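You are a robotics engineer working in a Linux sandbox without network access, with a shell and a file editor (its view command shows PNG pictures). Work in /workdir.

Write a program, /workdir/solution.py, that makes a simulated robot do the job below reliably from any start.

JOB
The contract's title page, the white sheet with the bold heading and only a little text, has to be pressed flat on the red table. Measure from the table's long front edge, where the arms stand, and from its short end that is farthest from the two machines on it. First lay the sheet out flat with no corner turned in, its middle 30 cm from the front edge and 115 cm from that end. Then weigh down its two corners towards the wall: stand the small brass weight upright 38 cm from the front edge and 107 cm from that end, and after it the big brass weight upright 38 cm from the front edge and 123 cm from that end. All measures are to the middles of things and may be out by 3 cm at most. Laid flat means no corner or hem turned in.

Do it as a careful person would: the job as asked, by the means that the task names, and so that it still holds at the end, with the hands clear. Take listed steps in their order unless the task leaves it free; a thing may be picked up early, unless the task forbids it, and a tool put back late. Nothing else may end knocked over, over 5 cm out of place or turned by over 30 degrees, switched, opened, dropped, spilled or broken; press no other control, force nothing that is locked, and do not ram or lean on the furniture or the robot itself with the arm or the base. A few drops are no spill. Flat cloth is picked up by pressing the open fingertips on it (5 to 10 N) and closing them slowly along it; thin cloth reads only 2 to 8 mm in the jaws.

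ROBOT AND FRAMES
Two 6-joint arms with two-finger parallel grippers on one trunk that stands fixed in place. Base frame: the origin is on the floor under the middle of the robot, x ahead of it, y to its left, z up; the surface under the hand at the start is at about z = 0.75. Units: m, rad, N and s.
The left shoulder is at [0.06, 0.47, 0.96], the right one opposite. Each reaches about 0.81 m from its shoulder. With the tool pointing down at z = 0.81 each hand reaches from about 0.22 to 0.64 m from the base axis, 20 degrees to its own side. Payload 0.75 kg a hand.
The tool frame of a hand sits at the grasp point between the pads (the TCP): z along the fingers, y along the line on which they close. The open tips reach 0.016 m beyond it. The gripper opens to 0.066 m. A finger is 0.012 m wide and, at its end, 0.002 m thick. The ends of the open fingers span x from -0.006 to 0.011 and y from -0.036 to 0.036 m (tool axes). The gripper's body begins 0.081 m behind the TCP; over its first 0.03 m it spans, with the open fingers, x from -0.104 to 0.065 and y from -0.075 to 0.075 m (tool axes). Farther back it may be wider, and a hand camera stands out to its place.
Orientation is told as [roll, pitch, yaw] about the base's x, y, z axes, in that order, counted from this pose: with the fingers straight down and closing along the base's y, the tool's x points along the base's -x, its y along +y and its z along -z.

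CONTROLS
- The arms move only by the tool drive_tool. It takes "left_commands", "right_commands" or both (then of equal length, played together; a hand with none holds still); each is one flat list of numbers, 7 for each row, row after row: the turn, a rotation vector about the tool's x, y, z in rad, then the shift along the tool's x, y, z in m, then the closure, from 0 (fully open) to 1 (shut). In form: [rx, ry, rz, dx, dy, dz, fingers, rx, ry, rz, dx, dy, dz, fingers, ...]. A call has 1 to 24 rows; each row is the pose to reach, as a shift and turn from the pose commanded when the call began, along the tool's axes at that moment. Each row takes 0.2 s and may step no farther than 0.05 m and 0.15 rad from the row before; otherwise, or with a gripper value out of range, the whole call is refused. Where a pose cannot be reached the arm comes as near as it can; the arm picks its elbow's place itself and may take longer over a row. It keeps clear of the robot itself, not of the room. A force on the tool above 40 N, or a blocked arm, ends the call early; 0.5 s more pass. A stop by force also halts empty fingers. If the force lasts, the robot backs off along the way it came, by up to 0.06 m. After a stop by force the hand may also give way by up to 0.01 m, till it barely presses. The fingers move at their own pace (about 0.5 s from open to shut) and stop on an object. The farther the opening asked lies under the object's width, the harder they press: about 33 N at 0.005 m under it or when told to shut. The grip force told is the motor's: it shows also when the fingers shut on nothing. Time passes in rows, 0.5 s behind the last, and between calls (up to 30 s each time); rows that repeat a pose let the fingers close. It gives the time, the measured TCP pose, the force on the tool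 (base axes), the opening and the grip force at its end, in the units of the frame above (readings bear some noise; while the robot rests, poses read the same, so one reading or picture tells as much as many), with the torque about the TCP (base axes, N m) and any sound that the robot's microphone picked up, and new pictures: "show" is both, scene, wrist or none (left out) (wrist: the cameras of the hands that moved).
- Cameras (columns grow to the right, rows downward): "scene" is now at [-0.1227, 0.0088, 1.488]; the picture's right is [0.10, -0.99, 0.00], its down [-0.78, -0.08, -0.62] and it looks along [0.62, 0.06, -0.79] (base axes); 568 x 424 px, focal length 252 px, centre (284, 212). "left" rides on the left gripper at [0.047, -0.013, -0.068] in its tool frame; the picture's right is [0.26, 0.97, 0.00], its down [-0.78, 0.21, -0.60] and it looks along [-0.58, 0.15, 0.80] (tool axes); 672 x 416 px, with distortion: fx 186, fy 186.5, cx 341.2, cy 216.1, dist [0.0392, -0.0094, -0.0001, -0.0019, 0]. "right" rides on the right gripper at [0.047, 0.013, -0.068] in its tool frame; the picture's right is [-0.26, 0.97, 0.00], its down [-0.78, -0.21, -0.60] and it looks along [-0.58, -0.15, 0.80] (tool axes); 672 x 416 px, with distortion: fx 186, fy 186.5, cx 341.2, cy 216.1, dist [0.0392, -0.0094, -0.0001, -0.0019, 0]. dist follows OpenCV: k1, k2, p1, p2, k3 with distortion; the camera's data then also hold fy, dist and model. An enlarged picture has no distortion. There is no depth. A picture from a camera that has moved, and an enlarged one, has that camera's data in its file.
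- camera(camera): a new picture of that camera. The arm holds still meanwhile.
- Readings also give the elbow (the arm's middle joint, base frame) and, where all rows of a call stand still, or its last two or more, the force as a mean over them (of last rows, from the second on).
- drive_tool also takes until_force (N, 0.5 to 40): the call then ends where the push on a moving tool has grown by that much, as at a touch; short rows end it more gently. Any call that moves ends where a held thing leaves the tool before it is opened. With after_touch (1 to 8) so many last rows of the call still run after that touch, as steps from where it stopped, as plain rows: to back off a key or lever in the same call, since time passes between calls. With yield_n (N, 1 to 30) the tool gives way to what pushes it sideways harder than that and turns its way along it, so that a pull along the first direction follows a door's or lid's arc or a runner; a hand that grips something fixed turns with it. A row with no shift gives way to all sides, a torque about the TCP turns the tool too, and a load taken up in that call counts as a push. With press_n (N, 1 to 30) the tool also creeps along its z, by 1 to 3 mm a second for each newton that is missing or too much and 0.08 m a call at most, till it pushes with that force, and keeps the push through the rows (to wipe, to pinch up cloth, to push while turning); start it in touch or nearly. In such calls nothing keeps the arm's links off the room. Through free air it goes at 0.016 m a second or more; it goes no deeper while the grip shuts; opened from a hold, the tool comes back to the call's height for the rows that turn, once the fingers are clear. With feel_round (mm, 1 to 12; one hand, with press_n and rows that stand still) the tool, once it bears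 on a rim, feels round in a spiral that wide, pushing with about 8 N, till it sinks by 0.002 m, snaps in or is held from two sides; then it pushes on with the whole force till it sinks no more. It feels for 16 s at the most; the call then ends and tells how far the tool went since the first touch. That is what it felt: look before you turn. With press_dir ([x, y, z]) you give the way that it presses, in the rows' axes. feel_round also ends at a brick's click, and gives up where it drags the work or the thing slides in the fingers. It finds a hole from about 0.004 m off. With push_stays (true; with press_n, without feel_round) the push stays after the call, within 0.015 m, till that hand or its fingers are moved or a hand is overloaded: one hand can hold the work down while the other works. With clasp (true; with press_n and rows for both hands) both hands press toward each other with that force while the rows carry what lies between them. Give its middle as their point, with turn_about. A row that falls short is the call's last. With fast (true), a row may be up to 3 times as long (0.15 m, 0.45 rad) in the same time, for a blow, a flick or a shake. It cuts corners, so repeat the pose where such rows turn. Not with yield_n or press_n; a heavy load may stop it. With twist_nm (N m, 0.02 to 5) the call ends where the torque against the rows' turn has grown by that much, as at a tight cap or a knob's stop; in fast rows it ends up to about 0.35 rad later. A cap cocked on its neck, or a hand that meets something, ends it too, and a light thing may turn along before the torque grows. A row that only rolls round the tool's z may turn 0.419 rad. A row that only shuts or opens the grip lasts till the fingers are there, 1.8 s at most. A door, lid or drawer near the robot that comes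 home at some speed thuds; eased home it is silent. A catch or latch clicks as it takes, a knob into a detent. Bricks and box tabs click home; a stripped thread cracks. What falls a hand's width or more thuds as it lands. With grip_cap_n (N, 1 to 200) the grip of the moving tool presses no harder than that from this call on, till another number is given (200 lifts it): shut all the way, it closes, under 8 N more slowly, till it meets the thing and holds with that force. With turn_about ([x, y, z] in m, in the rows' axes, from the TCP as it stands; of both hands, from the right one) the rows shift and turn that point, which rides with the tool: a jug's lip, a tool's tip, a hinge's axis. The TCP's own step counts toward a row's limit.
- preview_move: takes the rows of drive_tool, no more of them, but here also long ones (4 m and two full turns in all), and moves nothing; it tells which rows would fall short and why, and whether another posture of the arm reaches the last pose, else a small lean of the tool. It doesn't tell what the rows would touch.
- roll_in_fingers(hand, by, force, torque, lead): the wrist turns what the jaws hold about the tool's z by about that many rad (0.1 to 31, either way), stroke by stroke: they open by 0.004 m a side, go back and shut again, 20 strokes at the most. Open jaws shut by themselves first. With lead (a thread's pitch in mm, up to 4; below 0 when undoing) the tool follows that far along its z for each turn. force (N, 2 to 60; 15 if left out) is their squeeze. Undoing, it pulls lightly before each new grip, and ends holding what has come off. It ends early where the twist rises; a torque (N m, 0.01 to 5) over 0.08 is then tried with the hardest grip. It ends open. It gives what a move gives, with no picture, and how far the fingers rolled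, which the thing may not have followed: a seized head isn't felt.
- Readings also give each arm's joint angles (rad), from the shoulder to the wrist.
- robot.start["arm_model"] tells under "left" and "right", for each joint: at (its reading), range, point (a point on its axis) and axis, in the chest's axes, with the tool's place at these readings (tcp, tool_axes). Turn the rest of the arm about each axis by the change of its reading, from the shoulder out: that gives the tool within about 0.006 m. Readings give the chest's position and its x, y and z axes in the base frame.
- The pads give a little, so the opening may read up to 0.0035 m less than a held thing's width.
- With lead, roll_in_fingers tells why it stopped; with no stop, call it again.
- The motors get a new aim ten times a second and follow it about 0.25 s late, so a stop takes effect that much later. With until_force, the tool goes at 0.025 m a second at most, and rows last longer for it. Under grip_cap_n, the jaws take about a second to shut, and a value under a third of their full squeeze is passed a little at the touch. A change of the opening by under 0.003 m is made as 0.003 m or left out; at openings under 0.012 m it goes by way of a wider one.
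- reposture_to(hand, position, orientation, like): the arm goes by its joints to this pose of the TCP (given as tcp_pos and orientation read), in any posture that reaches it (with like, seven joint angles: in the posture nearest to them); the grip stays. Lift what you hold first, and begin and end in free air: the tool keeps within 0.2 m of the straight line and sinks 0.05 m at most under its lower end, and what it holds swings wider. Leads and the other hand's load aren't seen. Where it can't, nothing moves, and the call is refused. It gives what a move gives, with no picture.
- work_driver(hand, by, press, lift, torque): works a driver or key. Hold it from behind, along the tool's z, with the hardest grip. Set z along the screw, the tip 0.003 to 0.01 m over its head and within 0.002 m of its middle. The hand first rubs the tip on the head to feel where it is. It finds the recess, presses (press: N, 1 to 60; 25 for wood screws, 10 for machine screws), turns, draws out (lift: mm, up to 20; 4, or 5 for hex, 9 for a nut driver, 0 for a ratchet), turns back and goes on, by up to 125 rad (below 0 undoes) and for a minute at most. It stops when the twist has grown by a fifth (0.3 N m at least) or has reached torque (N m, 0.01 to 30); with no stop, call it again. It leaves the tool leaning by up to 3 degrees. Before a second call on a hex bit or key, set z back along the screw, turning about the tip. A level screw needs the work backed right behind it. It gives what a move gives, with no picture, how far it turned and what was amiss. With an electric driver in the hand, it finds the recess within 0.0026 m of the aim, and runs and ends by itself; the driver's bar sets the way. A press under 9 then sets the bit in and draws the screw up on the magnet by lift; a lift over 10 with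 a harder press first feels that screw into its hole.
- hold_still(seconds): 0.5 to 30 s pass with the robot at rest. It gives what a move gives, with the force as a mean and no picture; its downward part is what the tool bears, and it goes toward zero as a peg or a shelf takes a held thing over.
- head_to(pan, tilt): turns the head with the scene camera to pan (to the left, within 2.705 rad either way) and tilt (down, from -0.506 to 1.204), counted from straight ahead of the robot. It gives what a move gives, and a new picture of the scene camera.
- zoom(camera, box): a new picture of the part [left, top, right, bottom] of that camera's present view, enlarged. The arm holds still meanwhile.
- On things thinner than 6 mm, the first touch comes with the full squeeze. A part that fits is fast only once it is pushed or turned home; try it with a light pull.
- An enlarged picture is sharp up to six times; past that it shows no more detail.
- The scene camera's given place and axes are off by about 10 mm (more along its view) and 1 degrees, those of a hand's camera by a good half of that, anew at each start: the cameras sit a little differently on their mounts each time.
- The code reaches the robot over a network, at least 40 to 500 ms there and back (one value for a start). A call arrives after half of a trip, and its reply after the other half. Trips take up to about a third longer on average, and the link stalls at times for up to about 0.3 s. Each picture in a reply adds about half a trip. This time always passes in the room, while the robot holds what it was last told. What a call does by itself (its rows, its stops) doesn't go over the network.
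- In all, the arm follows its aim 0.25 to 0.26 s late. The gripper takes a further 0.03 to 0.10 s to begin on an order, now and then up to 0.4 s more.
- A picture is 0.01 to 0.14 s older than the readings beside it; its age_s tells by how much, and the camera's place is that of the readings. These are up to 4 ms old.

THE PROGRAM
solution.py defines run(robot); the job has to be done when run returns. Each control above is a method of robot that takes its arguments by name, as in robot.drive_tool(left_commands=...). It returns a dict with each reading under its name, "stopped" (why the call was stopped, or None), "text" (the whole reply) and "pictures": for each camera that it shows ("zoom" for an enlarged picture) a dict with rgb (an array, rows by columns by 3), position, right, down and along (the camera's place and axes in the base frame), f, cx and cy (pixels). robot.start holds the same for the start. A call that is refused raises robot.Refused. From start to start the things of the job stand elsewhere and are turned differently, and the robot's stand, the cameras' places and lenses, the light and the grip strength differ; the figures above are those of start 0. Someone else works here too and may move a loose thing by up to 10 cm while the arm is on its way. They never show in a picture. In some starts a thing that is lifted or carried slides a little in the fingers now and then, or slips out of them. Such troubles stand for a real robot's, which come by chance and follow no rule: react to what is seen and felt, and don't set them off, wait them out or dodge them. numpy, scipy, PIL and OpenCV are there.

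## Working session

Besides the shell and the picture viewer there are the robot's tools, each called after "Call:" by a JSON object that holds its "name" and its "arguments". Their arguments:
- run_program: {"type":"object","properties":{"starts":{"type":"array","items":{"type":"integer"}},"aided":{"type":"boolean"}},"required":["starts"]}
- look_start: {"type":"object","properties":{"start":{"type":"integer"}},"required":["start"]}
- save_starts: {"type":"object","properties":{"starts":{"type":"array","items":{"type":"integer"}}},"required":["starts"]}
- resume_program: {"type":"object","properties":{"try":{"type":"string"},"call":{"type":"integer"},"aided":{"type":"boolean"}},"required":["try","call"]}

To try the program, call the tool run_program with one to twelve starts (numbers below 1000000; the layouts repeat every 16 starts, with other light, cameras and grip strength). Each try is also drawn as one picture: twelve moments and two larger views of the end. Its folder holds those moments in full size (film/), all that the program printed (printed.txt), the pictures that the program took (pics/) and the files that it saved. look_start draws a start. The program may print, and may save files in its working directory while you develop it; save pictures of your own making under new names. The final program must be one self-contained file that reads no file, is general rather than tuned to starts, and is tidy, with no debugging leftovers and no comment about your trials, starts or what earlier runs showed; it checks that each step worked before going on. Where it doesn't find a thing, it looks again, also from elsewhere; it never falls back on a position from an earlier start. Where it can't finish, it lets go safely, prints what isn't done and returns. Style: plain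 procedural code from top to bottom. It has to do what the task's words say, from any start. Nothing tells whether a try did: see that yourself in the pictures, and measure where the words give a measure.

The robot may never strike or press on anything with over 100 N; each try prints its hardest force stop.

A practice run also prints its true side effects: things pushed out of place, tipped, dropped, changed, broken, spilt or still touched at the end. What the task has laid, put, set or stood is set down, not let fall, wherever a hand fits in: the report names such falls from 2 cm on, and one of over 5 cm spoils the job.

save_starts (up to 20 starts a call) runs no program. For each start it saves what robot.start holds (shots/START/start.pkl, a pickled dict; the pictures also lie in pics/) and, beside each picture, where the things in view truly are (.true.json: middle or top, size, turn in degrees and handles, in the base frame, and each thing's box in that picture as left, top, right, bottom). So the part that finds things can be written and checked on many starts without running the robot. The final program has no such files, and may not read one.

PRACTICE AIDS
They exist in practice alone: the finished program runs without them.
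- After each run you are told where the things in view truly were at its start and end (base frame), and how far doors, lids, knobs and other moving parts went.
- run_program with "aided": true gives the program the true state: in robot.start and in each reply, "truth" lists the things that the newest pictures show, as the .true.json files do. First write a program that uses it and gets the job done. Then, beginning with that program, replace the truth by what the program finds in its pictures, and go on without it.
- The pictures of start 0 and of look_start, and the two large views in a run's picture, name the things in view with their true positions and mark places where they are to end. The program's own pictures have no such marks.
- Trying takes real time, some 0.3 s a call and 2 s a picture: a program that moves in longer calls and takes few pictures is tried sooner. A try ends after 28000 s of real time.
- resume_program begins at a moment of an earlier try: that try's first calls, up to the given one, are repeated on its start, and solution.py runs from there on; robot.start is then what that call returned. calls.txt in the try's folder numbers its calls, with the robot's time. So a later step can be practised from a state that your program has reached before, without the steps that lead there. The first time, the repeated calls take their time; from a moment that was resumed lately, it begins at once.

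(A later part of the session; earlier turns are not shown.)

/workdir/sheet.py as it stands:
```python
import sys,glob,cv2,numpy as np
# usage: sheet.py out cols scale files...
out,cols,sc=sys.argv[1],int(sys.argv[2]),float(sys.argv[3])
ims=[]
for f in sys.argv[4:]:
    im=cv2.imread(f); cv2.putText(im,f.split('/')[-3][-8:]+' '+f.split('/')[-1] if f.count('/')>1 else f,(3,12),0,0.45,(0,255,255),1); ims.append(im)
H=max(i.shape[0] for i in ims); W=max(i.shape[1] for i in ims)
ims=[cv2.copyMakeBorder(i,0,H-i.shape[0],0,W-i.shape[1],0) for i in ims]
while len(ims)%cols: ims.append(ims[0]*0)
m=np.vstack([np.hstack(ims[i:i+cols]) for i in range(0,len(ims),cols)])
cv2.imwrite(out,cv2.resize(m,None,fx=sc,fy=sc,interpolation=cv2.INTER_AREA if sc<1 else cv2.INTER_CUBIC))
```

Call:
{"name": "run_program", "arguments": {"starts": [2,5,9]}}

```text
start 2: the program ran to its end; ended at 526 s after 411 calls; force stops 0; side effects: none; picture: runs/017_start2/film.png
truly, at the start (base frame, m): title contract sheet middle [0.41, 0.34, 0.75], its own corners [[0.59, 0.317, 0.75], [0.492, 0.502, 0.75], [0.23, 0.363, 0.75], [0.328, 0.178, 0.75]], 100% lying open; hundred gram weight middle [0.299, 0.111, 0.767], turned 88.0 degrees; half kilo weight middle [0.274, -0.178, 0.779], turned 77.0 degrees; plain toilet roll middle [0.6, -0.04, 0.799], turned -150.0 degrees; plain toilet roll middle [0.59, -0.16, 0.799], turned 0.0 degrees; plain toilet roll middle [0.72, -0.045, 0.799], turned -80.0 degrees; plain toilet roll middle [0.71, -0.17, 0.799], turned 70.0 degrees
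truly, at the end (base frame, m): title contract sheet middle [0.41, 0.34, 0.75], its own corners [[0.59, 0.317, 0.75], [0.492, 0.502, 0.75], [0.23, 0.363, 0.75], [0.328, 0.178, 0.75]], 100% lying open; hundred gram weight middle [0.299, 0.111, 0.767], turned 88.0 degrees; half kilo weight middle [0.382, 0.024, 0.779], turned 98.0 degrees; middle contract sheet middle [0.506, 0.687, 0.751], its own corners [[0.47, 0.509, 0.751], [0.662, 0.594, 0.751], [0.542, 0.865, 0.75], [0.35, 0.78, 0.75]], 100% lying open; last contract sheet middle [0.512, 0.69, 0.75], its own corners [[0.505, 0.508, 0.75], [0.681, 0.623, 0.75], [0.519, 0.872, 0.75], [0.343, 0.757, 0.75]], 100% lying open; roll wrapper crank middle [0.646, -0.575, 0.923], turned to 0.0 degrees (shut 0.0, open 360.0); tissue strip middle [0.77, 0.465, 0.75], its own corners [[0.622, 0.411, 0.75], [0.922, 0.421, 0.75], [0.918, 0.519, 0.75], [0.618, 0.509, 0.75]], 100% lying open; wrapped toilet roll middle [0.85, 0.34, 0.799], turned -40.0 degrees; roll wrapper turntable middle [0.69, -0.39, 0.807], turned to 0.0 degrees (shut 0.0, open 360.0); banded twin pack middle [0.63, -0.725, 0.799], turned 0.0 degrees
truly, parts that move: roll wrapper turntable turns from 0 (shut) to 360 (open) degrees: 0 at the start, 0 to 0 on the way, 0 at the end; roll wrapper crank turns from 0 (shut) to 360 (open) degrees: 0 at the start, 0 to 0 on the way, 0 at the end

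start 5: the program ran to its end; ended at 644 s after 390 calls; force stops 0; side effects: none; picture: runs/017_start5/film.png
truly, at the start (base frame, m): title contract sheet middle [0.36, 0.39, 0.75], its own corners [[0.54, 0.367, 0.75], [0.442, 0.552, 0.75], [0.18, 0.413, 0.75], [0.278, 0.228, 0.75]], 100% lying open; hundred gram weight middle [0.279, 0.086, 0.767], turned 1.0 degrees; half kilo weight middle [0.297, -0.337, 0.779], turned 95.0 degrees; plain toilet roll middle [0.55, 0.01, 0.799], turned -150.0 degrees; plain toilet roll middle [0.54, -0.11, 0.799], turned 0.0 degrees; tissue strip middle [0.72, 0.515, 0.75], its own corners [[0.572, 0.461, 0.75], [0.872, 0.471, 0.75], [0.868, 0.569, 0.75], [0.568, 0.559, 0.75]], 100% lying open; wrapped toilet roll middle [0.8, 0.39, 0.799], turned -40.0 degrees; wrapped toilet roll middle [0.8, 0.27, 0.799], turned -65.0 degrees
truly, at the end (base frame, m): title contract sheet middle [0.36, 0.39, 0.75], its own corners [[0.54, 0.367, 0.75], [0.442, 0.552, 0.75], [0.18, 0.413, 0.75], [0.278, 0.228, 0.75]], 100% lying open; hundred gram weight middle [0.279, 0.086, 0.767], turned 1.0 degrees; half kilo weight middle [0.38, 0.027, 0.779], turned 119.0 degrees; roll wrapper crank middle [0.596, -0.525, 0.923], turned to 0.0 degrees (shut 0.0, open 360.0); tissue strip middle [0.72, 0.515, 0.75], its own corners [[0.572, 0.461, 0.75], [0.872, 0.471, 0.75], [0.868, 0.569, 0.75], [0.568, 0.559, 0.75]], 100% lying open; middle contract sheet middle [0.456, 0.737, 0.751], its own corners [[0.42, 0.559, 0.751], [0.612, 0.644, 0.751], [0.492, 0.915, 0.75], [0.3, 0.83, 0.75]], 100% lying open; last contract sheet middle [0.462, 0.74, 0.75], its own corners [[0.455, 0.558, 0.75], [0.631, 0.673, 0.75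], [0.469, 0.922, 0.75], [0.293, 0.807, 0.75]], 100% lying open; wrapped toilet roll middle [0.8, 0.39, 0.799], turned -40.0 degrees; banded twin pack middle [0.58, -0.675, 0.799], turned 0.0 degrees; roll wrapper turntable middle [0.64, -0.34, 0.807], turned to 0.0 degrees (shut 0.0, open 360.0); wrapped toilet roll middle [0.8, 0.27, 0.799], turned -65.0 degrees; banded twin pack middle [0.58, -0.79, 0.799], turned 0.0 degrees
truly, parts that move: roll wrapper turntable turns from 0 (shut) to 360 (open) degrees: 0 at the start, 0 to 0 on the way, 0 at the end; roll wrapper crank turns from 0 (shut) to 360 (open) degrees: 0 at the start, 0 to 0 on the way, 0 at the end

start 9: the program ran to its end; ended at 503 s after 407 calls; force stops 0; side effects: none; picture: runs/017_start9/film.png
truly, at the start (base frame, m): title contract sheet middle [0.36, 0.34, 0.75], its own corners [[0.54, 0.317, 0.75], [0.442, 0.502, 0.75], [0.18, 0.363, 0.75], [0.278, 0.178, 0.75]], 100% lying open; hundred gram weight middle [0.268, 0.084, 0.767], turned -123.0 degrees; half kilo weight middle [0.272, -0.243, 0.779], turned 57.0 degrees; plain toilet roll middle [0.55, -0.04, 0.799], turned -150.0 degrees; plain toilet roll middle [0.54, -0.16, 0.799], turned 0.0 degrees
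truly, at the end (base frame, m): title contract sheet middle [0.36, 0.34, 0.75], its own corners [[0.54, 0.317, 0.75], [0.442, 0.502, 0.75], [0.18, 0.363, 0.75], [0.278, 0.178, 0.75]], 100% lying open; hundred gram weight middle [0.268, 0.084, 0.767], turned -123.0 degrees; half kilo weight middle [0.383, 0.026, 0.779], turned 96.0 degrees; middle contract sheet middle [0.456, 0.687, 0.751], its own corners [[0.42, 0.509, 0.751], [0.612, 0.594, 0.751], [0.492, 0.865, 0.75], [0.3, 0.78, 0.75]], 100% lying open; last contract sheet middle [0.462, 0.69, 0.75], its own corners [[0.455, 0.508, 0.75], [0.631, 0.623, 0.75], [0.469, 0.872, 0.75], [0.293, 0.757, 0.75]], 100% lying open; roll wrapper crank middle [0.596, -0.575, 0.923], turned to 0.0 degrees (shut 0.0, open 360.0); tissue strip middle [0.72, 0.465, 0.75], its own corners [[0.572, 0.411, 0.75], [0.872, 0.421, 0.75], [0.868, 0.519, 0.75], [0.568, 0.509, 0.75]], 100% lying open; wrapped toilet roll middle [0.8, 0.34, 0.799], turned -40.0 degrees; roll wrapper turntable middle [0.64, -0.39, 0.807], turned to 0.0 degrees (shut 0.0, open 360.0); banded twin pack middle [0.58, -0.725, 0.799], turned 0.0 degrees; rucksack middle [0.685, 0.956, 0.967], turned 4.0 degrees; wrapped toilet roll middle [0.8, 0.22, 0.799], turned -65.0 degrees
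truly, parts that move: roll wrapper turntable turns from 0 (shut) to 360 (open) degrees: 0 at the start, 0 to 0 on the way, 0 at the end; roll wrapper crank turns from 0 (shut) to 360 (open) degrees: 0 at the start, 0 to 0 on the way, 0 at the end
```

```bash
cd /workdir && for s in 2 5 9; do echo "== $s"; sed 's/, / /g' runs/017_start$s/stats.txt; done; python3 -c "
import pickle
s=pickle.load(open('shots/0/start.pkl','rb'));print(s['arm_model']['left']['range'])"
```

```text
== 2
right tries 1
0.1 0 26.9 ok [(0.019 0.99 0.0398) (0.026 0.89 0.0396) (0.033 0.84 0.0394) (0.044 0.78 0.0394)]
0.6 0 27.9 ok [(0.023 0.99 0.0394) (0.028 0.99 0.0394) (0.028 0.98 0.0394) (0.042 0.98 0.0394)]
0.6 -0.006 28.1 ok [(0.026 0.99 0.0394) (0.027 0.99 0.0394) (0.029 0.96 0.0394) (0.041 0.94 0.0394)]
0.1 0 28.3 SLIP [(0.018 0.99 0.0398) (0.029 0.99 0.0398) (0.039 0.3 0.0191)]
0.6 0 27.2 ok [(0.022 0.99 0.0396) (0.027 0.99 0.0396) (0.029 0.95 0.0394) (0.041 0.83 0.0394)]
0.6 -0.006 27.8 SLIP [(0.029 0.51 0.0389)]
0.1 0 28.0 ok [(0.019 0.99 0.0398) (0.028 0.98 0.0398) (0.029 0.9 0.0398) (0.046 0.98 0.0398)]
0.6 0 27.1 ok [(0.025 0.99 0.0396) (0.025 0.91 0.0394) (0.029 0.91 0.0394) (0.043 0.9 0.0394)]
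0.6 -0.006 28.0 ok [(0.025 0.99 0.0394) (0.026 0.99 0.0394) (0.027 0.98 0.0394) (0.042 0.97 0.0394)]
touch 0.7 [0.5994 0.2158 0.7633] [0.018 0.707 3.023] [-10.0 4.1 9.6] [0.52 0.808 0.0 1.531 -1.086 0.272 -1.761]
touch 0.85 [0.5982 0.2159 0.7661] [0.021 0.859 3.012] [-13.1 7.0 17.1] [0.536 0.805 0.0 1.632 -1.953 0.307 -0.901]
== 5
right tries 1
0.1 0 32.9 ok [(0.022 0.86 0.0396) (0.03 0.99 0.0396) (0.028 0.99 0.0396) (0.041 0.89 0.0396)]
0.6 no grasp
0.6 -0.006 32.6 ok [(0.028 0.99 0.0396) (0.026 0.99 0.0396) (0.028 0.99 0.0396) (0.037 0.86 0.0393)]
0.1 0 33.0 ok [(0.018 0.98 0.0399) (0.03 0.98 0.0399) (0.029 0.98 0.0399) (0.043 0.87 0.0399)]
0.6 0 31.7 ok [(0.024 0.99 0.0396) (0.029 0.99 0.0396) (0.028 0.99 0.0396) (0.041 0.91 0.0393)]
0.6 -0.006 32.6 ok [(0.025 0.99 0.0393) (0.028 0.99 0.0393) (0.028 0.99 0.0393) (0.043 0.99 0.0393)]
0.1 0 32.5 ok [(0.018 0.99 0.0399) (0.031 0.99 0.0399) (0.029 0.99 0.0399) (0.044 0.88 0.0399)]
0.6 0 32.9 ok [(0.025 0.99 0.0393) (0.028 0.99 0.0393) (0.029 0.99 0.0393) (0.041 0.99 0.0393)]
0.6 -0.006 33.3 ok [(0.027 0.99 0.0396) (0.026 0.99 0.0396) (0.028 0.99 0.0396) (0.041 0.99 0.0396)]
touch 0.7 [0.6002 0.2184 0.7644] [-0.007 0.712 3.002] [-13.1 7.9 11.7] [0.52 0.806 0.0 1.534 -1.119 0.281 -1.745]
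touch 0.85 [0.598 0.2179 0.7664] [-0.005 0.859 2.995] [-15.4 7.5 18.5] [0.538 0.805 0.0 1.632 -1.922 0.318 -0.941]
== 9
right tries 1
0.1 0 33.3 ok [(0.018 0.99 0.0395) (0.025 0.98 0.0395) (0.033 0.98 0.0395) (0.044 0.98 0.0395)]
0.6 0 32.8 ok [(0.02 0.94 0.0393) (0.027 0.95 0.0393) (0.03 0.93 0.0393) (0.044 0.79 0.0393)]
0.6 -0.006 32.9 ok [(0.023 0.98 0.0393) (0.029 0.98 0.0393) (0.028 0.96 0.0393) (0.044 0.81 0.0393)]
0.1 0 32.3 ok [(0.017 0.98 0.0395) (0.026 0.98 0.0395) (0.032 0.98 0.0395) (0.045 0.98 0.0395)]
0.6 0 32.7 ok [(0.023 0.97 0.0393) (0.027 0.98 0.0393) (0.029 0.95 0.0393) (0.045 0.94 0.0393)]
0.6 -0.006 32.5 ok [(0.022 0.98 0.0393) (0.029 0.98 0.0393) (0.029 0.96 0.0393) (0.043 0.81 0.0393)]
0.1 0 33.3 ok [(0.016 0.98 0.0395) (0.025 0.98 0.0395) (0.033 0.98 0.0395) (0.045 0.97 0.0395)]
0.6 0 32.5 ok [(0.022 0.98 0.0393) (0.029 0.98 0.0393) (0.029 0.95 0.0393) (0.044 0.93 0.0393)]
0.6 -0.006 33.1 ok [(0.023 0.98 0.0393) (0.028 0.98 0.0393) (0.028 0.96 0.0393) (0.044 0.8 0.0393)]
touch 0.7 [0.6017 0.2174 0.7641] [0.003 0.704 3.014] [-15.2 8.0 12.0] [0.517 0.812 0.0 1.52 -1.054 0.283 -1.803]
touch 0.85 [0.5958 0.2164 0.7654] [0.012 0.852 3.012] [-14.5 8.3 16.0] [0.539 0.803 0.0 1.635 -1.922 0.312 -0.927]
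[[-3.05433, 3.05433], [-1.81514, 1.22173], [0.0, 0.0], [0.03491, 3.10669], [-3.05433, 3.05433], [-1.8326, 2.19911], [-3.05433, 3.05433]]
```

```bash
cd /workdir
f=runs/017_start5/log.txt; n=$(grep -n -e '!!' -e 'None' $f | head -1 | cut -d: -f1); sed -n "$((n-7)),$((n))p" $f | sed 's/  */ /g; s/, / /g' | cut -c1-330
```

```text
 left 179.7 [0. 0. 0.] [0.3806 0.0307 0.7719] [0.004 0.157 2.508] [-7.6 10.1 2.6] 0.0654 
 left 182.5 [ 0.009 -0.012 0.051] [0.3854 0.0235 0.8005] [0.019 0.204 2.511] [3.9 -2.8 -7.0] 0.0654 
 left 184.9 [-0.022 0.024 0.13 ] [0.3637 0.043 0.9314] [0.016 0.206 2.511] [-1.8 1.6 -9.1] 0.0654 
 left 188.7 [0.176 0.497 0.029] [0.5385 0.5352 0.9822] [0.009 0.003 -2.606] [-20.4 -3.2 -5.5] 0.0654 
 fit big [0.3838 0.0237] 0.94
 left 193.1 [-0.201 -0.477 -0.052] [0.3399 0.0689 0.9267] [-0.018 0.597 2.499] [-6.0 11.9 0.1] 0.0654 
 left 195.2 [ 0.044 -0.045 -0.082] [0.3818 0.0201 0.8455] [-0.022 0.594 2.483] [-8.4 12.6 3.9] 0.0654 
 hand sees 0.045 None
```

```bash
cd /workdir && f=runs/017_start5/log.txt; n=$(grep -n -e 'None' $f | head -1 | cut -d: -f1); sed -n "$((n+1)),$((n+8))p" $f | grep fit; grep -E " 19[5-9]\.[0-9] s" runs/017_start5/calls.txt; grep -c zoom runs/017_start5/calls.txt; k=$(awk '$2>195.2 && /zoom/{print NR; exit}' runs/017_start5/calls.txt); m=$(head -$k runs/017_start5/calls.txt | grep -c zoom); ls runs/017_start5/pics/*zoom.png | sed -n "$((m-1)),$((m+1))p" > /tmp/l; cat /tmp/l; python3 sheet.py pics/a.png 3 0.5 $(cat /tmp/l)
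```

```text
   fit big [0.4205 0.0766] 0.95
   fit big [0.4183 0.0821] 0.93
116 195.2 s drive_tool
117 196.7 s hold_still
118 197.1 s zoom
119 199.5 s drive_tool
79
runs/017_start5/pics/134_zoom.png
runs/017_start5/pics/139_zoom.png
runs/017_start5/pics/143_zoom.png
```

View /workdir/pics/a.png

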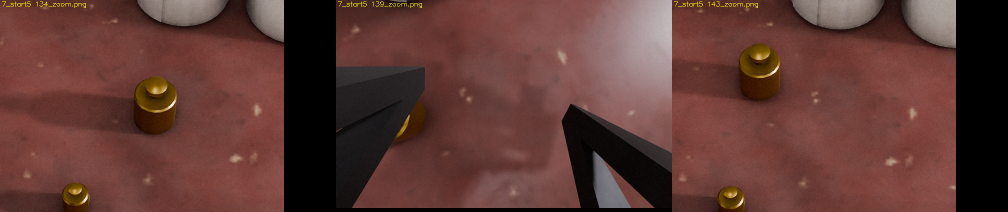

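```bash
cd /workdir && cat mk.sh && wc -l main.py && sed -n 1,420p main.py
```

```text
#!/bin/bash
# dev build: debug prints go to log.txt in the run folder; optional extra file is appended
python3 - "$@" <<'P'
import re,sys
s=open('/workdir/main.py').read()
for f in sys.argv[1:]: s+='\n\n'+open(f).read()
s=re.sub(r'^(\s*)print\((.*)\)  # DEBUG$',r'\1print(\2, file=open("log.txt","a"))',s,flags=re.M)
open('/workdir/solution.py','w').write(s)
P
802 main.py
"""Slide the contract's title page to its place on the red table and weigh down its two far corners.

Places on the table are (x, y) in the base frame; the sheet and the table also have an angle, (x, y, angle).
"""
import cv2
import numpy as np
from scipy.optimize import least_squares
from scipy.spatial.transform import Rotation

# The job: distances from the table's front edge and from its left end, the one far from the machines.
SHEET_GOAL = (0.30, 1.15)
WEIGHT_GOALS = {"small": (0.38, 1.07), "big": (0.38, 1.23)}
ACCEPTED_ERROR = 0.022

# The things.
TABLE_Z = 0.75
EDGE_ROUNDING = 0.005
SHEET_HALF = np.array([0.297, 0.210]) / 2
SHEET_SIDES = np.array([[1.0, 0.0], [0.0, 1.0], [-1.0, 0.0], [0.0, -1.0]])
SHEET_GYRATION = 0.1
DIAMETERS = {"small": 0.024, "big": 0.040}
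GRIP_Z = {"small": TABLE_Z + 0.021, "big": TABLE_Z + 0.025}

# The robot.
SIDE = {"left": 1, "right": -1}
SHOULDERS = {"left": np.array([0.06, 0.47, 0.96]), "right": np.array([0.06, -0.47, 0.96])}
PARKED = {"left": np.array([0.54, 0.54, 0.96]), "right": np.array([0.36, -0.50, 1.02])}
WRIST_TO_TCP = 0.2
WRIST_REACH = 0.57
TIP_LENGTH = 0.016
TIP_CORNERS = np.array([[0.006, -0.033, TIP_LENGTH], [0.006, 0.033, TIP_LENGTH]])
TRAVEL_Z = 0.93
CARRY_HEIGHT = 0.022
BLOCKED_HEIGHT = 0.017
NEAR_DECK_X = 0.32
OPEN, NEARLY_SHUT, SHUT = 0.0, 0.95, 1.0
UP = np.array([0.0, 0.0, 1.0])
WORK_GAZE = (0.1, 0.9)
OTHER_GAZES = [(0.6, 0.9), (-0.5, 0.9), (0.1, 0.6)]
HAND_VIEW_WHOLE = [0, 0, 672, 416]
HAND_VIEW_MIDDLE = [173, 84, 509, 292]


# ---------------------------------------------------------------- geometry

def turn2(angle):
    return np.array([[np.cos(angle), -np.sin(angle)], [np.sin(angle), np.cos(angle)]])


def at_height(xy, z=TABLE_Z):
    xy = np.asarray(xy, float)
    return np.concatenate([xy, np.full(xy.shape[:-1] + (1,), z)], -1)


def grid(xs, ys):
    return np.stack(np.meshgrid(xs, ys, indexing="ij"), -1)


def distance(a, b):
    return np.linalg.norm(np.asarray(a)[..., :2] - np.asarray(b)[..., :2], axis=-1)


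def from_frame(frame, local):
    return frame[:2] + np.asarray(local) @ turn2(frame[2]).T


def into_frame(frame, points):
    return (np.asarray(points) - frame[:2]) @ turn2(frame[2])


def on_table(table, from_front, from_end):
    return from_frame(table, [from_front, -from_end])


def sheet_corners(sheet):
    return from_frame(sheet, SHEET_HALF * [[1, 1], [-1, 1], [-1, -1], [1, -1]])


def gap_to_sheets(place, sheets):
    """How far a place lies outside the nearest of these poses of the sheet; negative on the sheet."""
    return min((np.abs(into_frame(sheet, place)) - SHEET_HALF).max() for sheet in sheets)


def sheet_turn(sheet, target):
    """The shortest turn that lines the sheet up with the target, either end first."""
    return (target[2] - sheet[2] + np.pi / 2) % np.pi - np.pi / 2


# ---------------------------------------------------------------- pictures

def corrected(picture, fix):
    """The picture with its camera turned by fix[:3] and shifted by fix[3:], both in the camera's axes."""
    axes = np.array([picture["right"], picture["down"], picture["along"]], float)
    return dict(picture, position=picture["position"] + fix[3:] @ axes,
                axes=Rotation.from_rotvec(fix[:3]).as_matrix().T @ axes)


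def project(view, points):
    local = (np.asarray(points, float) - view["position"]) @ view["axes"].T
    return local[..., :2] / np.maximum(local[..., 2:], 1e-3) * view["f"] + [view["cx"], view["cy"]]


def on_plane(view, pixels, z=TABLE_Z):
    rays = at_height((np.asarray(pixels, float) - [view["cx"], view["cy"]]) / view["f"], 1.0) @ view["axes"]
    return (view["position"] + rays * (z - view["position"][2]) / np.minimum(rays[..., 2:], -1e-3))[..., :2]


def colours(view, places):
    """The colours that the view shows at a 2-d array of places on the table; black outside the picture."""
    pixels = np.float32(project(view, at_height(places)) - 0.5)
    return cv2.remap(np.float32(view["rgb"]), pixels[..., 0], pixels[..., 1], cv2.INTER_LINEAR)


def is_red(rgb):
    return (rgb[..., 0] > 1.22 * rgb[..., 1]) & (rgb[..., 0] > 35)


def gaze(rig, pan, tilt):
    """Turn the head there, unless it already is, and give the head camera's wide view."""
    if rig["gaze"] != (pan, tilt):
        rig["wide"] = rig["robot"].head_to(pan=pan, tilt=tilt)["pictures"]["scene"]
        rig["gaze"] = (pan, tilt)
    return corrected(rig["wide"], rig["fix"]["scene"])


def zoom_on(rig, places):
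    """A new enlarged picture of the head camera around these places on the table; None if they are out of view."""
    view = corrected(rig["wide"], rig["fix"]["scene"])
    pixels = project(view, at_height(places))
    low = np.maximum(pixels.min(0) - 10, 0)
    high = np.minimum(pixels.max(0) + 10, view["rgb"].shape[1::-1])
    if (high - low).min() < 20:
        return None
    return rig["robot"].zoom(camera="scene", box=[int(edge) for edge in (*low, *high)])["pictures"]["zoom"]


def head_view(rig, places):
    picture = zoom_on(rig, places)
    return picture and corrected(picture, rig["fix"]["scene"])


def hand_picture(rig, hand, box):
    """A part of a hand camera's view once the arm has settled; enlarged, so free of distortion."""
    rig["reply"] = rig["robot"].hold_still(seconds=0.5)
    return rig["robot"].zoom(camera=hand, box=box)["pictures"]["zoom"]


# ---------------------------------------------------------------- seeing the sheet

def page_candidates(view):
    """Poses of the page-sized white patches on the table, best first."""
    cell = 0.005
    places = grid(np.arange(-0.05, 1.0, cell), np.arange(-0.8, 1.1, cell))
    top = colours(view, places)
    red = is_red(top)
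    if not red.any():
        return []
    white = np.float32(~red & (top[..., 1] > 1.7 * np.median(top[..., 1][red])))
    offsets = grid(np.arange(-42, 43) * cell, np.arange(-42, 43) * cell)
    best, best_angle = np.full(red.shape, -np.inf), np.zeros(red.shape)
    for angle in np.radians(np.arange(-90, 90, 3)):
        outside = (np.abs(offsets @ turn2(angle)) - SHEET_HALF).max(-1)
        inner, rim = np.float32(outside < -0.002), np.float32((outside > 0.004) & (outside < 0.02))
        score = cv2.filter2D(white - red, -1, inner / inner.sum()) - 0.5 * cv2.filter2D(white, -1, rim / rim.sum())
        best_angle[score > best] = angle
        best = np.maximum(best, score)
    pages = []
    while len(pages) < 4 and best.max() > 0.55:
        peak = np.unravel_index(best.argmax(), best.shape)
        pages.append(np.append(places[peak], best_angle[peak]))
        best[distance(places, pages[-1]) < 0.12] = -np.inf
    return pages


def is_title_page(view, sheet):
    """Whether the page is mostly blank but has some bold print."""
    local = grid(np.arange(-0.135, 0.135, 0.001), np.arange(-0.092, 0.092, 0.001))
    grey = colours(view, from_frame(sheet, local))[..., 1]
    paper = cv2.morphologyEx(cv2.GaussianBlur(grey, (0, 0), 1), cv2.MORPH_CLOSE, np.ones((13, 13)))
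    ink = cv2.GaussianBlur(1 - grey / np.maximum(paper, 1), (0, 0), 4)
    ink = ink[paper > 0.6 * np.percentile(paper, 80)]
    ink -= np.percentile(ink, 10)
    print("   ink", np.mean(ink > 0.03).round(2), np.percentile(ink, 99).round(3))  # DEBUG
    return np.mean(ink > 0.03) < 0.4 and np.percentile(ink, 99) > 0.05


def sheet_edges(view, sheet, reach):
    """Pixels where white paper meets the red table, within reach of the sheet's sides, and the side of each."""
    steps = np.linspace(-reach, reach, 81)[:, None]
    pixels, sides = [], []
    for side, normal in enumerate(SHEET_SIDES):
        feet = (normal + np.linspace(-0.92, 0.92, 30)[:, None] * normal[::-1]) * SHEET_HALF
        lines = from_frame(sheet, feet[:, None] + steps * normal)
        for line, rgb in zip(lines, colours(view, lines)):
            inner, outer = np.median(rgb[:10], 0), np.median(rgb[-10:], 0)
            above = rgb[:, 1] - (inner[1] + outer[1]) / 2
            falls = np.flatnonzero((above[:-1] > 0) & (above[1:] <= 0))
            if len(falls) == 1 and is_red(outer) and not is_red(inner) and inner[1] > 1.3 * outer[1]:
                k = falls[0]
                crossing = line[k] + (line[k + 1] - line[k]) * above[k] / (above[k] - above[k + 1])
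                pixels.append(project(view, at_height(crossing)))
                sides.append(side)
    return np.reshape(pixels, (-1, 2)), np.array(sides, int)


def edge_misses(view, sheet, pixels, sides):
    normals = SHEET_SIDES[sides]
    return (into_frame(sheet, on_plane(view, pixels)) * normals).sum(1) - np.abs(normals) @ SHEET_HALF


def fit_sheet(view, sheet):
    """The sheet's pose refined on its edges; None if too little of an A4 outline shows there."""
    for reach in (0.04, 0.015, 0.008):
        pixels, sides = sheet_edges(view, sheet, reach)
        if np.bincount(sides % 2, minlength=2).min() < 8:
            return None
        sheet = least_squares(lambda pose: edge_misses(view, pose, pixels, sides), sheet,
                              loss="soft_l1", f_scale=0.002).x
    return sheet


def look_at_sheet(rig, sheet):
    """The pose of the title page if it lies about there, else None."""
    view = head_view(rig, sheet_corners(sheet))
    sheet = view and fit_sheet(view, sheet)
    return sheet if sheet is not None and is_title_page(view, sheet) else None


def find_sheet(rig):
    for pan, tilt in [WORK_GAZE] + OTHER_GAZES:
        gaze(rig, pan, tilt)
        overview = head_view(rig, grid([0.15, 0.85], [-0.5, 0.9]).reshape(-1, 2))
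        for page in page_candidates(overview):
            sheet = look_at_sheet(rig, page)
            if sheet is not None:
                return sheet
    raise RuntimeError("the title page is not to be seen")


def calibrate_head(rig, sheet):
    """Find the head camera's mount error: the one that makes views from far-apart head poses agree on the sheet."""
    bearing = np.arctan2(sheet[1], sheet[0] + 0.15)
    sightings = []
    for pan, tilt in [(-0.45, 0.9), (-1.0, 1.15), (0.0, 0.65), (0.65, 0.7), (1.0, 1.15)]:
        gaze(rig, float(bearing + pan), tilt)
        picture = zoom_on(rig, sheet_corners(sheet))
        view = picture and corrected(picture, rig["fix"]["scene"])
        seen = view and fit_sheet(view, sheet)
        if seen is not None:
            sightings.append((picture, *sheet_edges(view, seen, 0.008)))
    if len(sightings) < 3:
        return False

    def misses(unknown):
        return np.concatenate([edge_misses(corrected(picture, unknown[:6]), unknown[6:], pixels, sides)
                               for picture, pixels, sides in sightings])

    best = least_squares(lambda unknown: np.append(misses(unknown) / 0.0005, unknown[:6] / 0.02),
                         np.append(np.zeros(6), sheet), loss="soft_l1", x_scale=0.01).x
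    print("   calibration", len(sightings), best.round(4), np.percentile(np.abs(misses(best)), 85).round(5))  # DEBUG
    if np.percentile(np.abs(misses(best)), 85) > 0.001:
        return False
    rig["fix"]["scene"] = best[:6]
    return True


# ---------------------------------------------------------------- seeing the table

def band(image, first, last):
    """For each row of the image, the mean of the rows that lie first to last rows beyond it."""
    return np.mean([np.roll(image, -k, 0) for k in range(first, last + 1)], 0)


def find_front_edge(views):
    """A frame on the front edge: the straight line on which the lit top meets the darker red face below it."""
    places = grid(np.arange(0.0, 0.5, 0.001), np.arange(-1.4, 1.2, 0.005))
    points = []
    for view in views:
        top = colours(view, places) + 1
        inner, outer, deep = band(top, 1, 4), band(top, -4, -1), band(top, 10, 25)
        drop = np.log(inner[..., 1] / outer[..., 1])
        on_top = (deep[..., 0] > 1.08 * deep[..., 1]) & (np.abs(np.log(inner[..., 1] / deep[..., 1])) < 0.25)
        steepest = (drop >= np.roll(drop, 1, 0)) & (drop >= np.roll(drop, -1, 0))
        points.append(places[on_top & is_red(outer) & steepest & (drop > 0.15)])
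    x, y = np.concatenate(points).T
    best, on_line = 0, None
    for slope in np.arange(-0.25, 0.25, 0.002):
        bins = np.round((x - slope * y + 0.5) / 0.001).astype(int)
        left, right = (np.convolve(np.bincount(bins[half], minlength=1500), np.ones(5), "same")
                       for half in (y > 0, y <= 0))
        support = np.sqrt(left * right)
        if support.max() > best:
            best, on_line = support.max(), np.abs(bins - support.argmax()) <= 2
    print("   front support", round(best, 1))  # DEBUG
    if best < 15:
        return None
    slope, offset = np.polyfit(y[on_line], x[on_line], 1)
    return np.array([offset - EDGE_ROUNDING, 0.0, -np.arctan(slope)])


def find_left_corner(view, front):
    """The front edge's frame moved along to where the red top gives way to the darker room."""
    along = np.arange(0.85, 1.75, 0.002)
    top = cv2.blur(colours(view, from_frame(front, grid(along, np.arange(0.01, 0.65, 0.002))[..., ::-1])), (3, 1))
    inner, outer = band(top, -6, -2), band(top, 2, 6)
    redness = top[..., 0] - top[..., 1]
    table_top = is_red(top) & (redness > 15)
    if not table_top.any():
        return None
    step = (band(redness, -3, -1) - band(redness, 1, 3)) / np.median(redness[table_top])
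    ends = ((step > 0.35) & (inner[..., 0] > 1.4 * inner[..., 1])
            & (outer[..., 1] < 0.85 * inner[..., 1]) & (outer[..., 0] > 5))
    support = (ends * step).sum(1)[6:-6]
    along = along[6:-6]
    end = along[support.argmax()]
    print("   end support", support.max().round(1), support[np.abs(along - end) > 0.03].max().round(1))  # DEBUG
    if support.max() < max(8, 1.5 * support[np.abs(along - end) > 0.03].max()):
        return None
    return np.append(from_frame(front, [0.0, end + EDGE_ROUNDING]), front[2])


def measure_table(rig):
    """The table's frame: its origin at the front left corner, x towards the wall."""
    for pan, tilt in [(1.25, 0.6), (1.6, 0.75), (0.9, 0.45)]:
        gaze(rig, -0.7 * pan, 0.75)
        right = head_view(rig, [[0.1, -0.55], [0.35, -0.55], [0.1, -1.4], [0.35, -1.4]])
        gaze(rig, pan, tilt)
        left = head_view(rig, [[0.1, 0.55], [0.35, 0.55], [0.1, 1.2], [0.35, 1.2]])
        end = head_view(rig, [[0.12, 1.05], [0.75, 1.05], [0.12, 1.6], [0.75, 1.6]])
        front = find_front_edge([left, right])
        table = None if front is None else find_left_corner(end, front)
        if table is not None:
            return table
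    raise RuntimeError("the table's front edge and left end could not be measured")


# ---------------------------------------------------------------- seeing the weights

def silhouette(view, name, place):
    """The pixels that an upright weight covers: a round body and a knob, in proportion to the diameter."""
    angles = np.linspace(0, 2 * np.pi, 20, endpoint=False)
    circle = np.stack([np.cos(angles), np.sin(angles)], 1)
    mask = np.zeros(view["rgb"].shape[:2], np.uint8)
    for rings in ([(0.5, 0.0), (0.5, 0.97)], [(0.15, 0.97), (0.27, 1.17), (0.27, 1.3), (0.1, 1.42)]):
        points = np.concatenate([at_height(radius * circle, height) for radius, height in rings])
        pixels = project(view, points * DIAMETERS[name] + at_height(place)) - 0.5
        cv2.fillConvexPoly(mask, cv2.convexHull(np.int32(np.clip(pixels, -9999, 9999) * 16)), 1, shift=4)
    return mask > 0


def brass_patches(view):
    """The brass-coloured patches of a view, largest first, and the pixels that are surely no weight."""
    red, green, blue = cv2.split(cv2.GaussianBlur(np.float32(view["rgb"]), (0, 0), 1))
    brass = ((green - blue) > 0.38 * (green + 10)) & (red > green)
    may_hide = (red < 30) | ((red < 1.15 * green) & (green < 90))
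    count, labels, stats, _ = cv2.connectedComponentsWithStats(np.uint8(brass))
    sizes = stats[:, cv2.CC_STAT_AREA]
    largest = sorted(range(1, count), key=lambda label: -sizes[label])[:12]
    return [labels == label for label in largest if sizes[label] >= 12], ~brass & ~may_hide


def patch_place(view, patch, name):
    return on_plane(view, np.argwhere(patch).mean(0)[::-1] + 0.5, TABLE_Z + 0.75 * DIAMETERS[name])


def fit_weight(view, name, near, within):
    """Where the view shows this weight standing upright near a place; None if it doesn't."""
    patches, background = brass_patches(view)
    best_match, best_place = 0.62, None
    for patch in patches:
        place = patch_place(view, patch, name)
        if distance(place, near) > within or not 0.25 < patch.sum() / (silhouette(view, name, place).sum() + 1) < 1.6:
            continue

        def match(place):
            mask = silhouette(view, name, place)
            return np.count_nonzero(mask & patch) / (np.count_nonzero(patch) + np.count_nonzero(mask & background))

        for step in (0.004, 0.002, 0.001, 0.0005):
            place = max(place + grid([0, -step, step], [0, -step, step]).reshape(-1, 2), key=match)
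        print("   fit", name, place.round(4), round(match(place), 2))  # DEBUG
        if match(place) > best_match:
            best_match, best_place = match(place), place
    return best_place


def look_at_weight(rig, name, place):
    view = head_view(rig, place + [[-0.06, -0.07], [0.1, 0.07]])
    return view and fit_weight(view, name, place, 0.06)


def weight_guesses(rig, name):
    """Where the weight may stand: where it was last seen or put, then at each brass patch of a fitting size."""
    if name in rig["weights"]:
        yield rig["weights"][name]
    overview = head_view(rig, grid([0.18, 0.75], [-0.6, 0.5]).reshape(-1, 2))
    for patch in brass_patches(overview)[0]:
        guess = patch_place(overview, patch, name)
        size = patch.sum() / (silhouette(overview, name, guess).sum() + 1)
        if 0.15 < guess[0] < 0.8 and abs(guess[1]) < 0.7 and 0.2 < size < 1.6:
            yield guess


def find_weight(rig, name):
    for pan, tilt in [WORK_GAZE] + OTHER_GAZES:
        gaze(rig, pan, tilt)
        for guess in weight_guesses(rig, name):
            place = look_at_weight(rig, name, guess)
            if place is not None:
                rig["weights"][name] = place
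                return place
    raise RuntimeError(f"the {name} weight is not to be seen standing on the table")


# ---------------------------------------------------------------- moving the arms

def tcp(rig, hand):
    return np.array(rig["reply"][hand + "_tcp_pos"])
```

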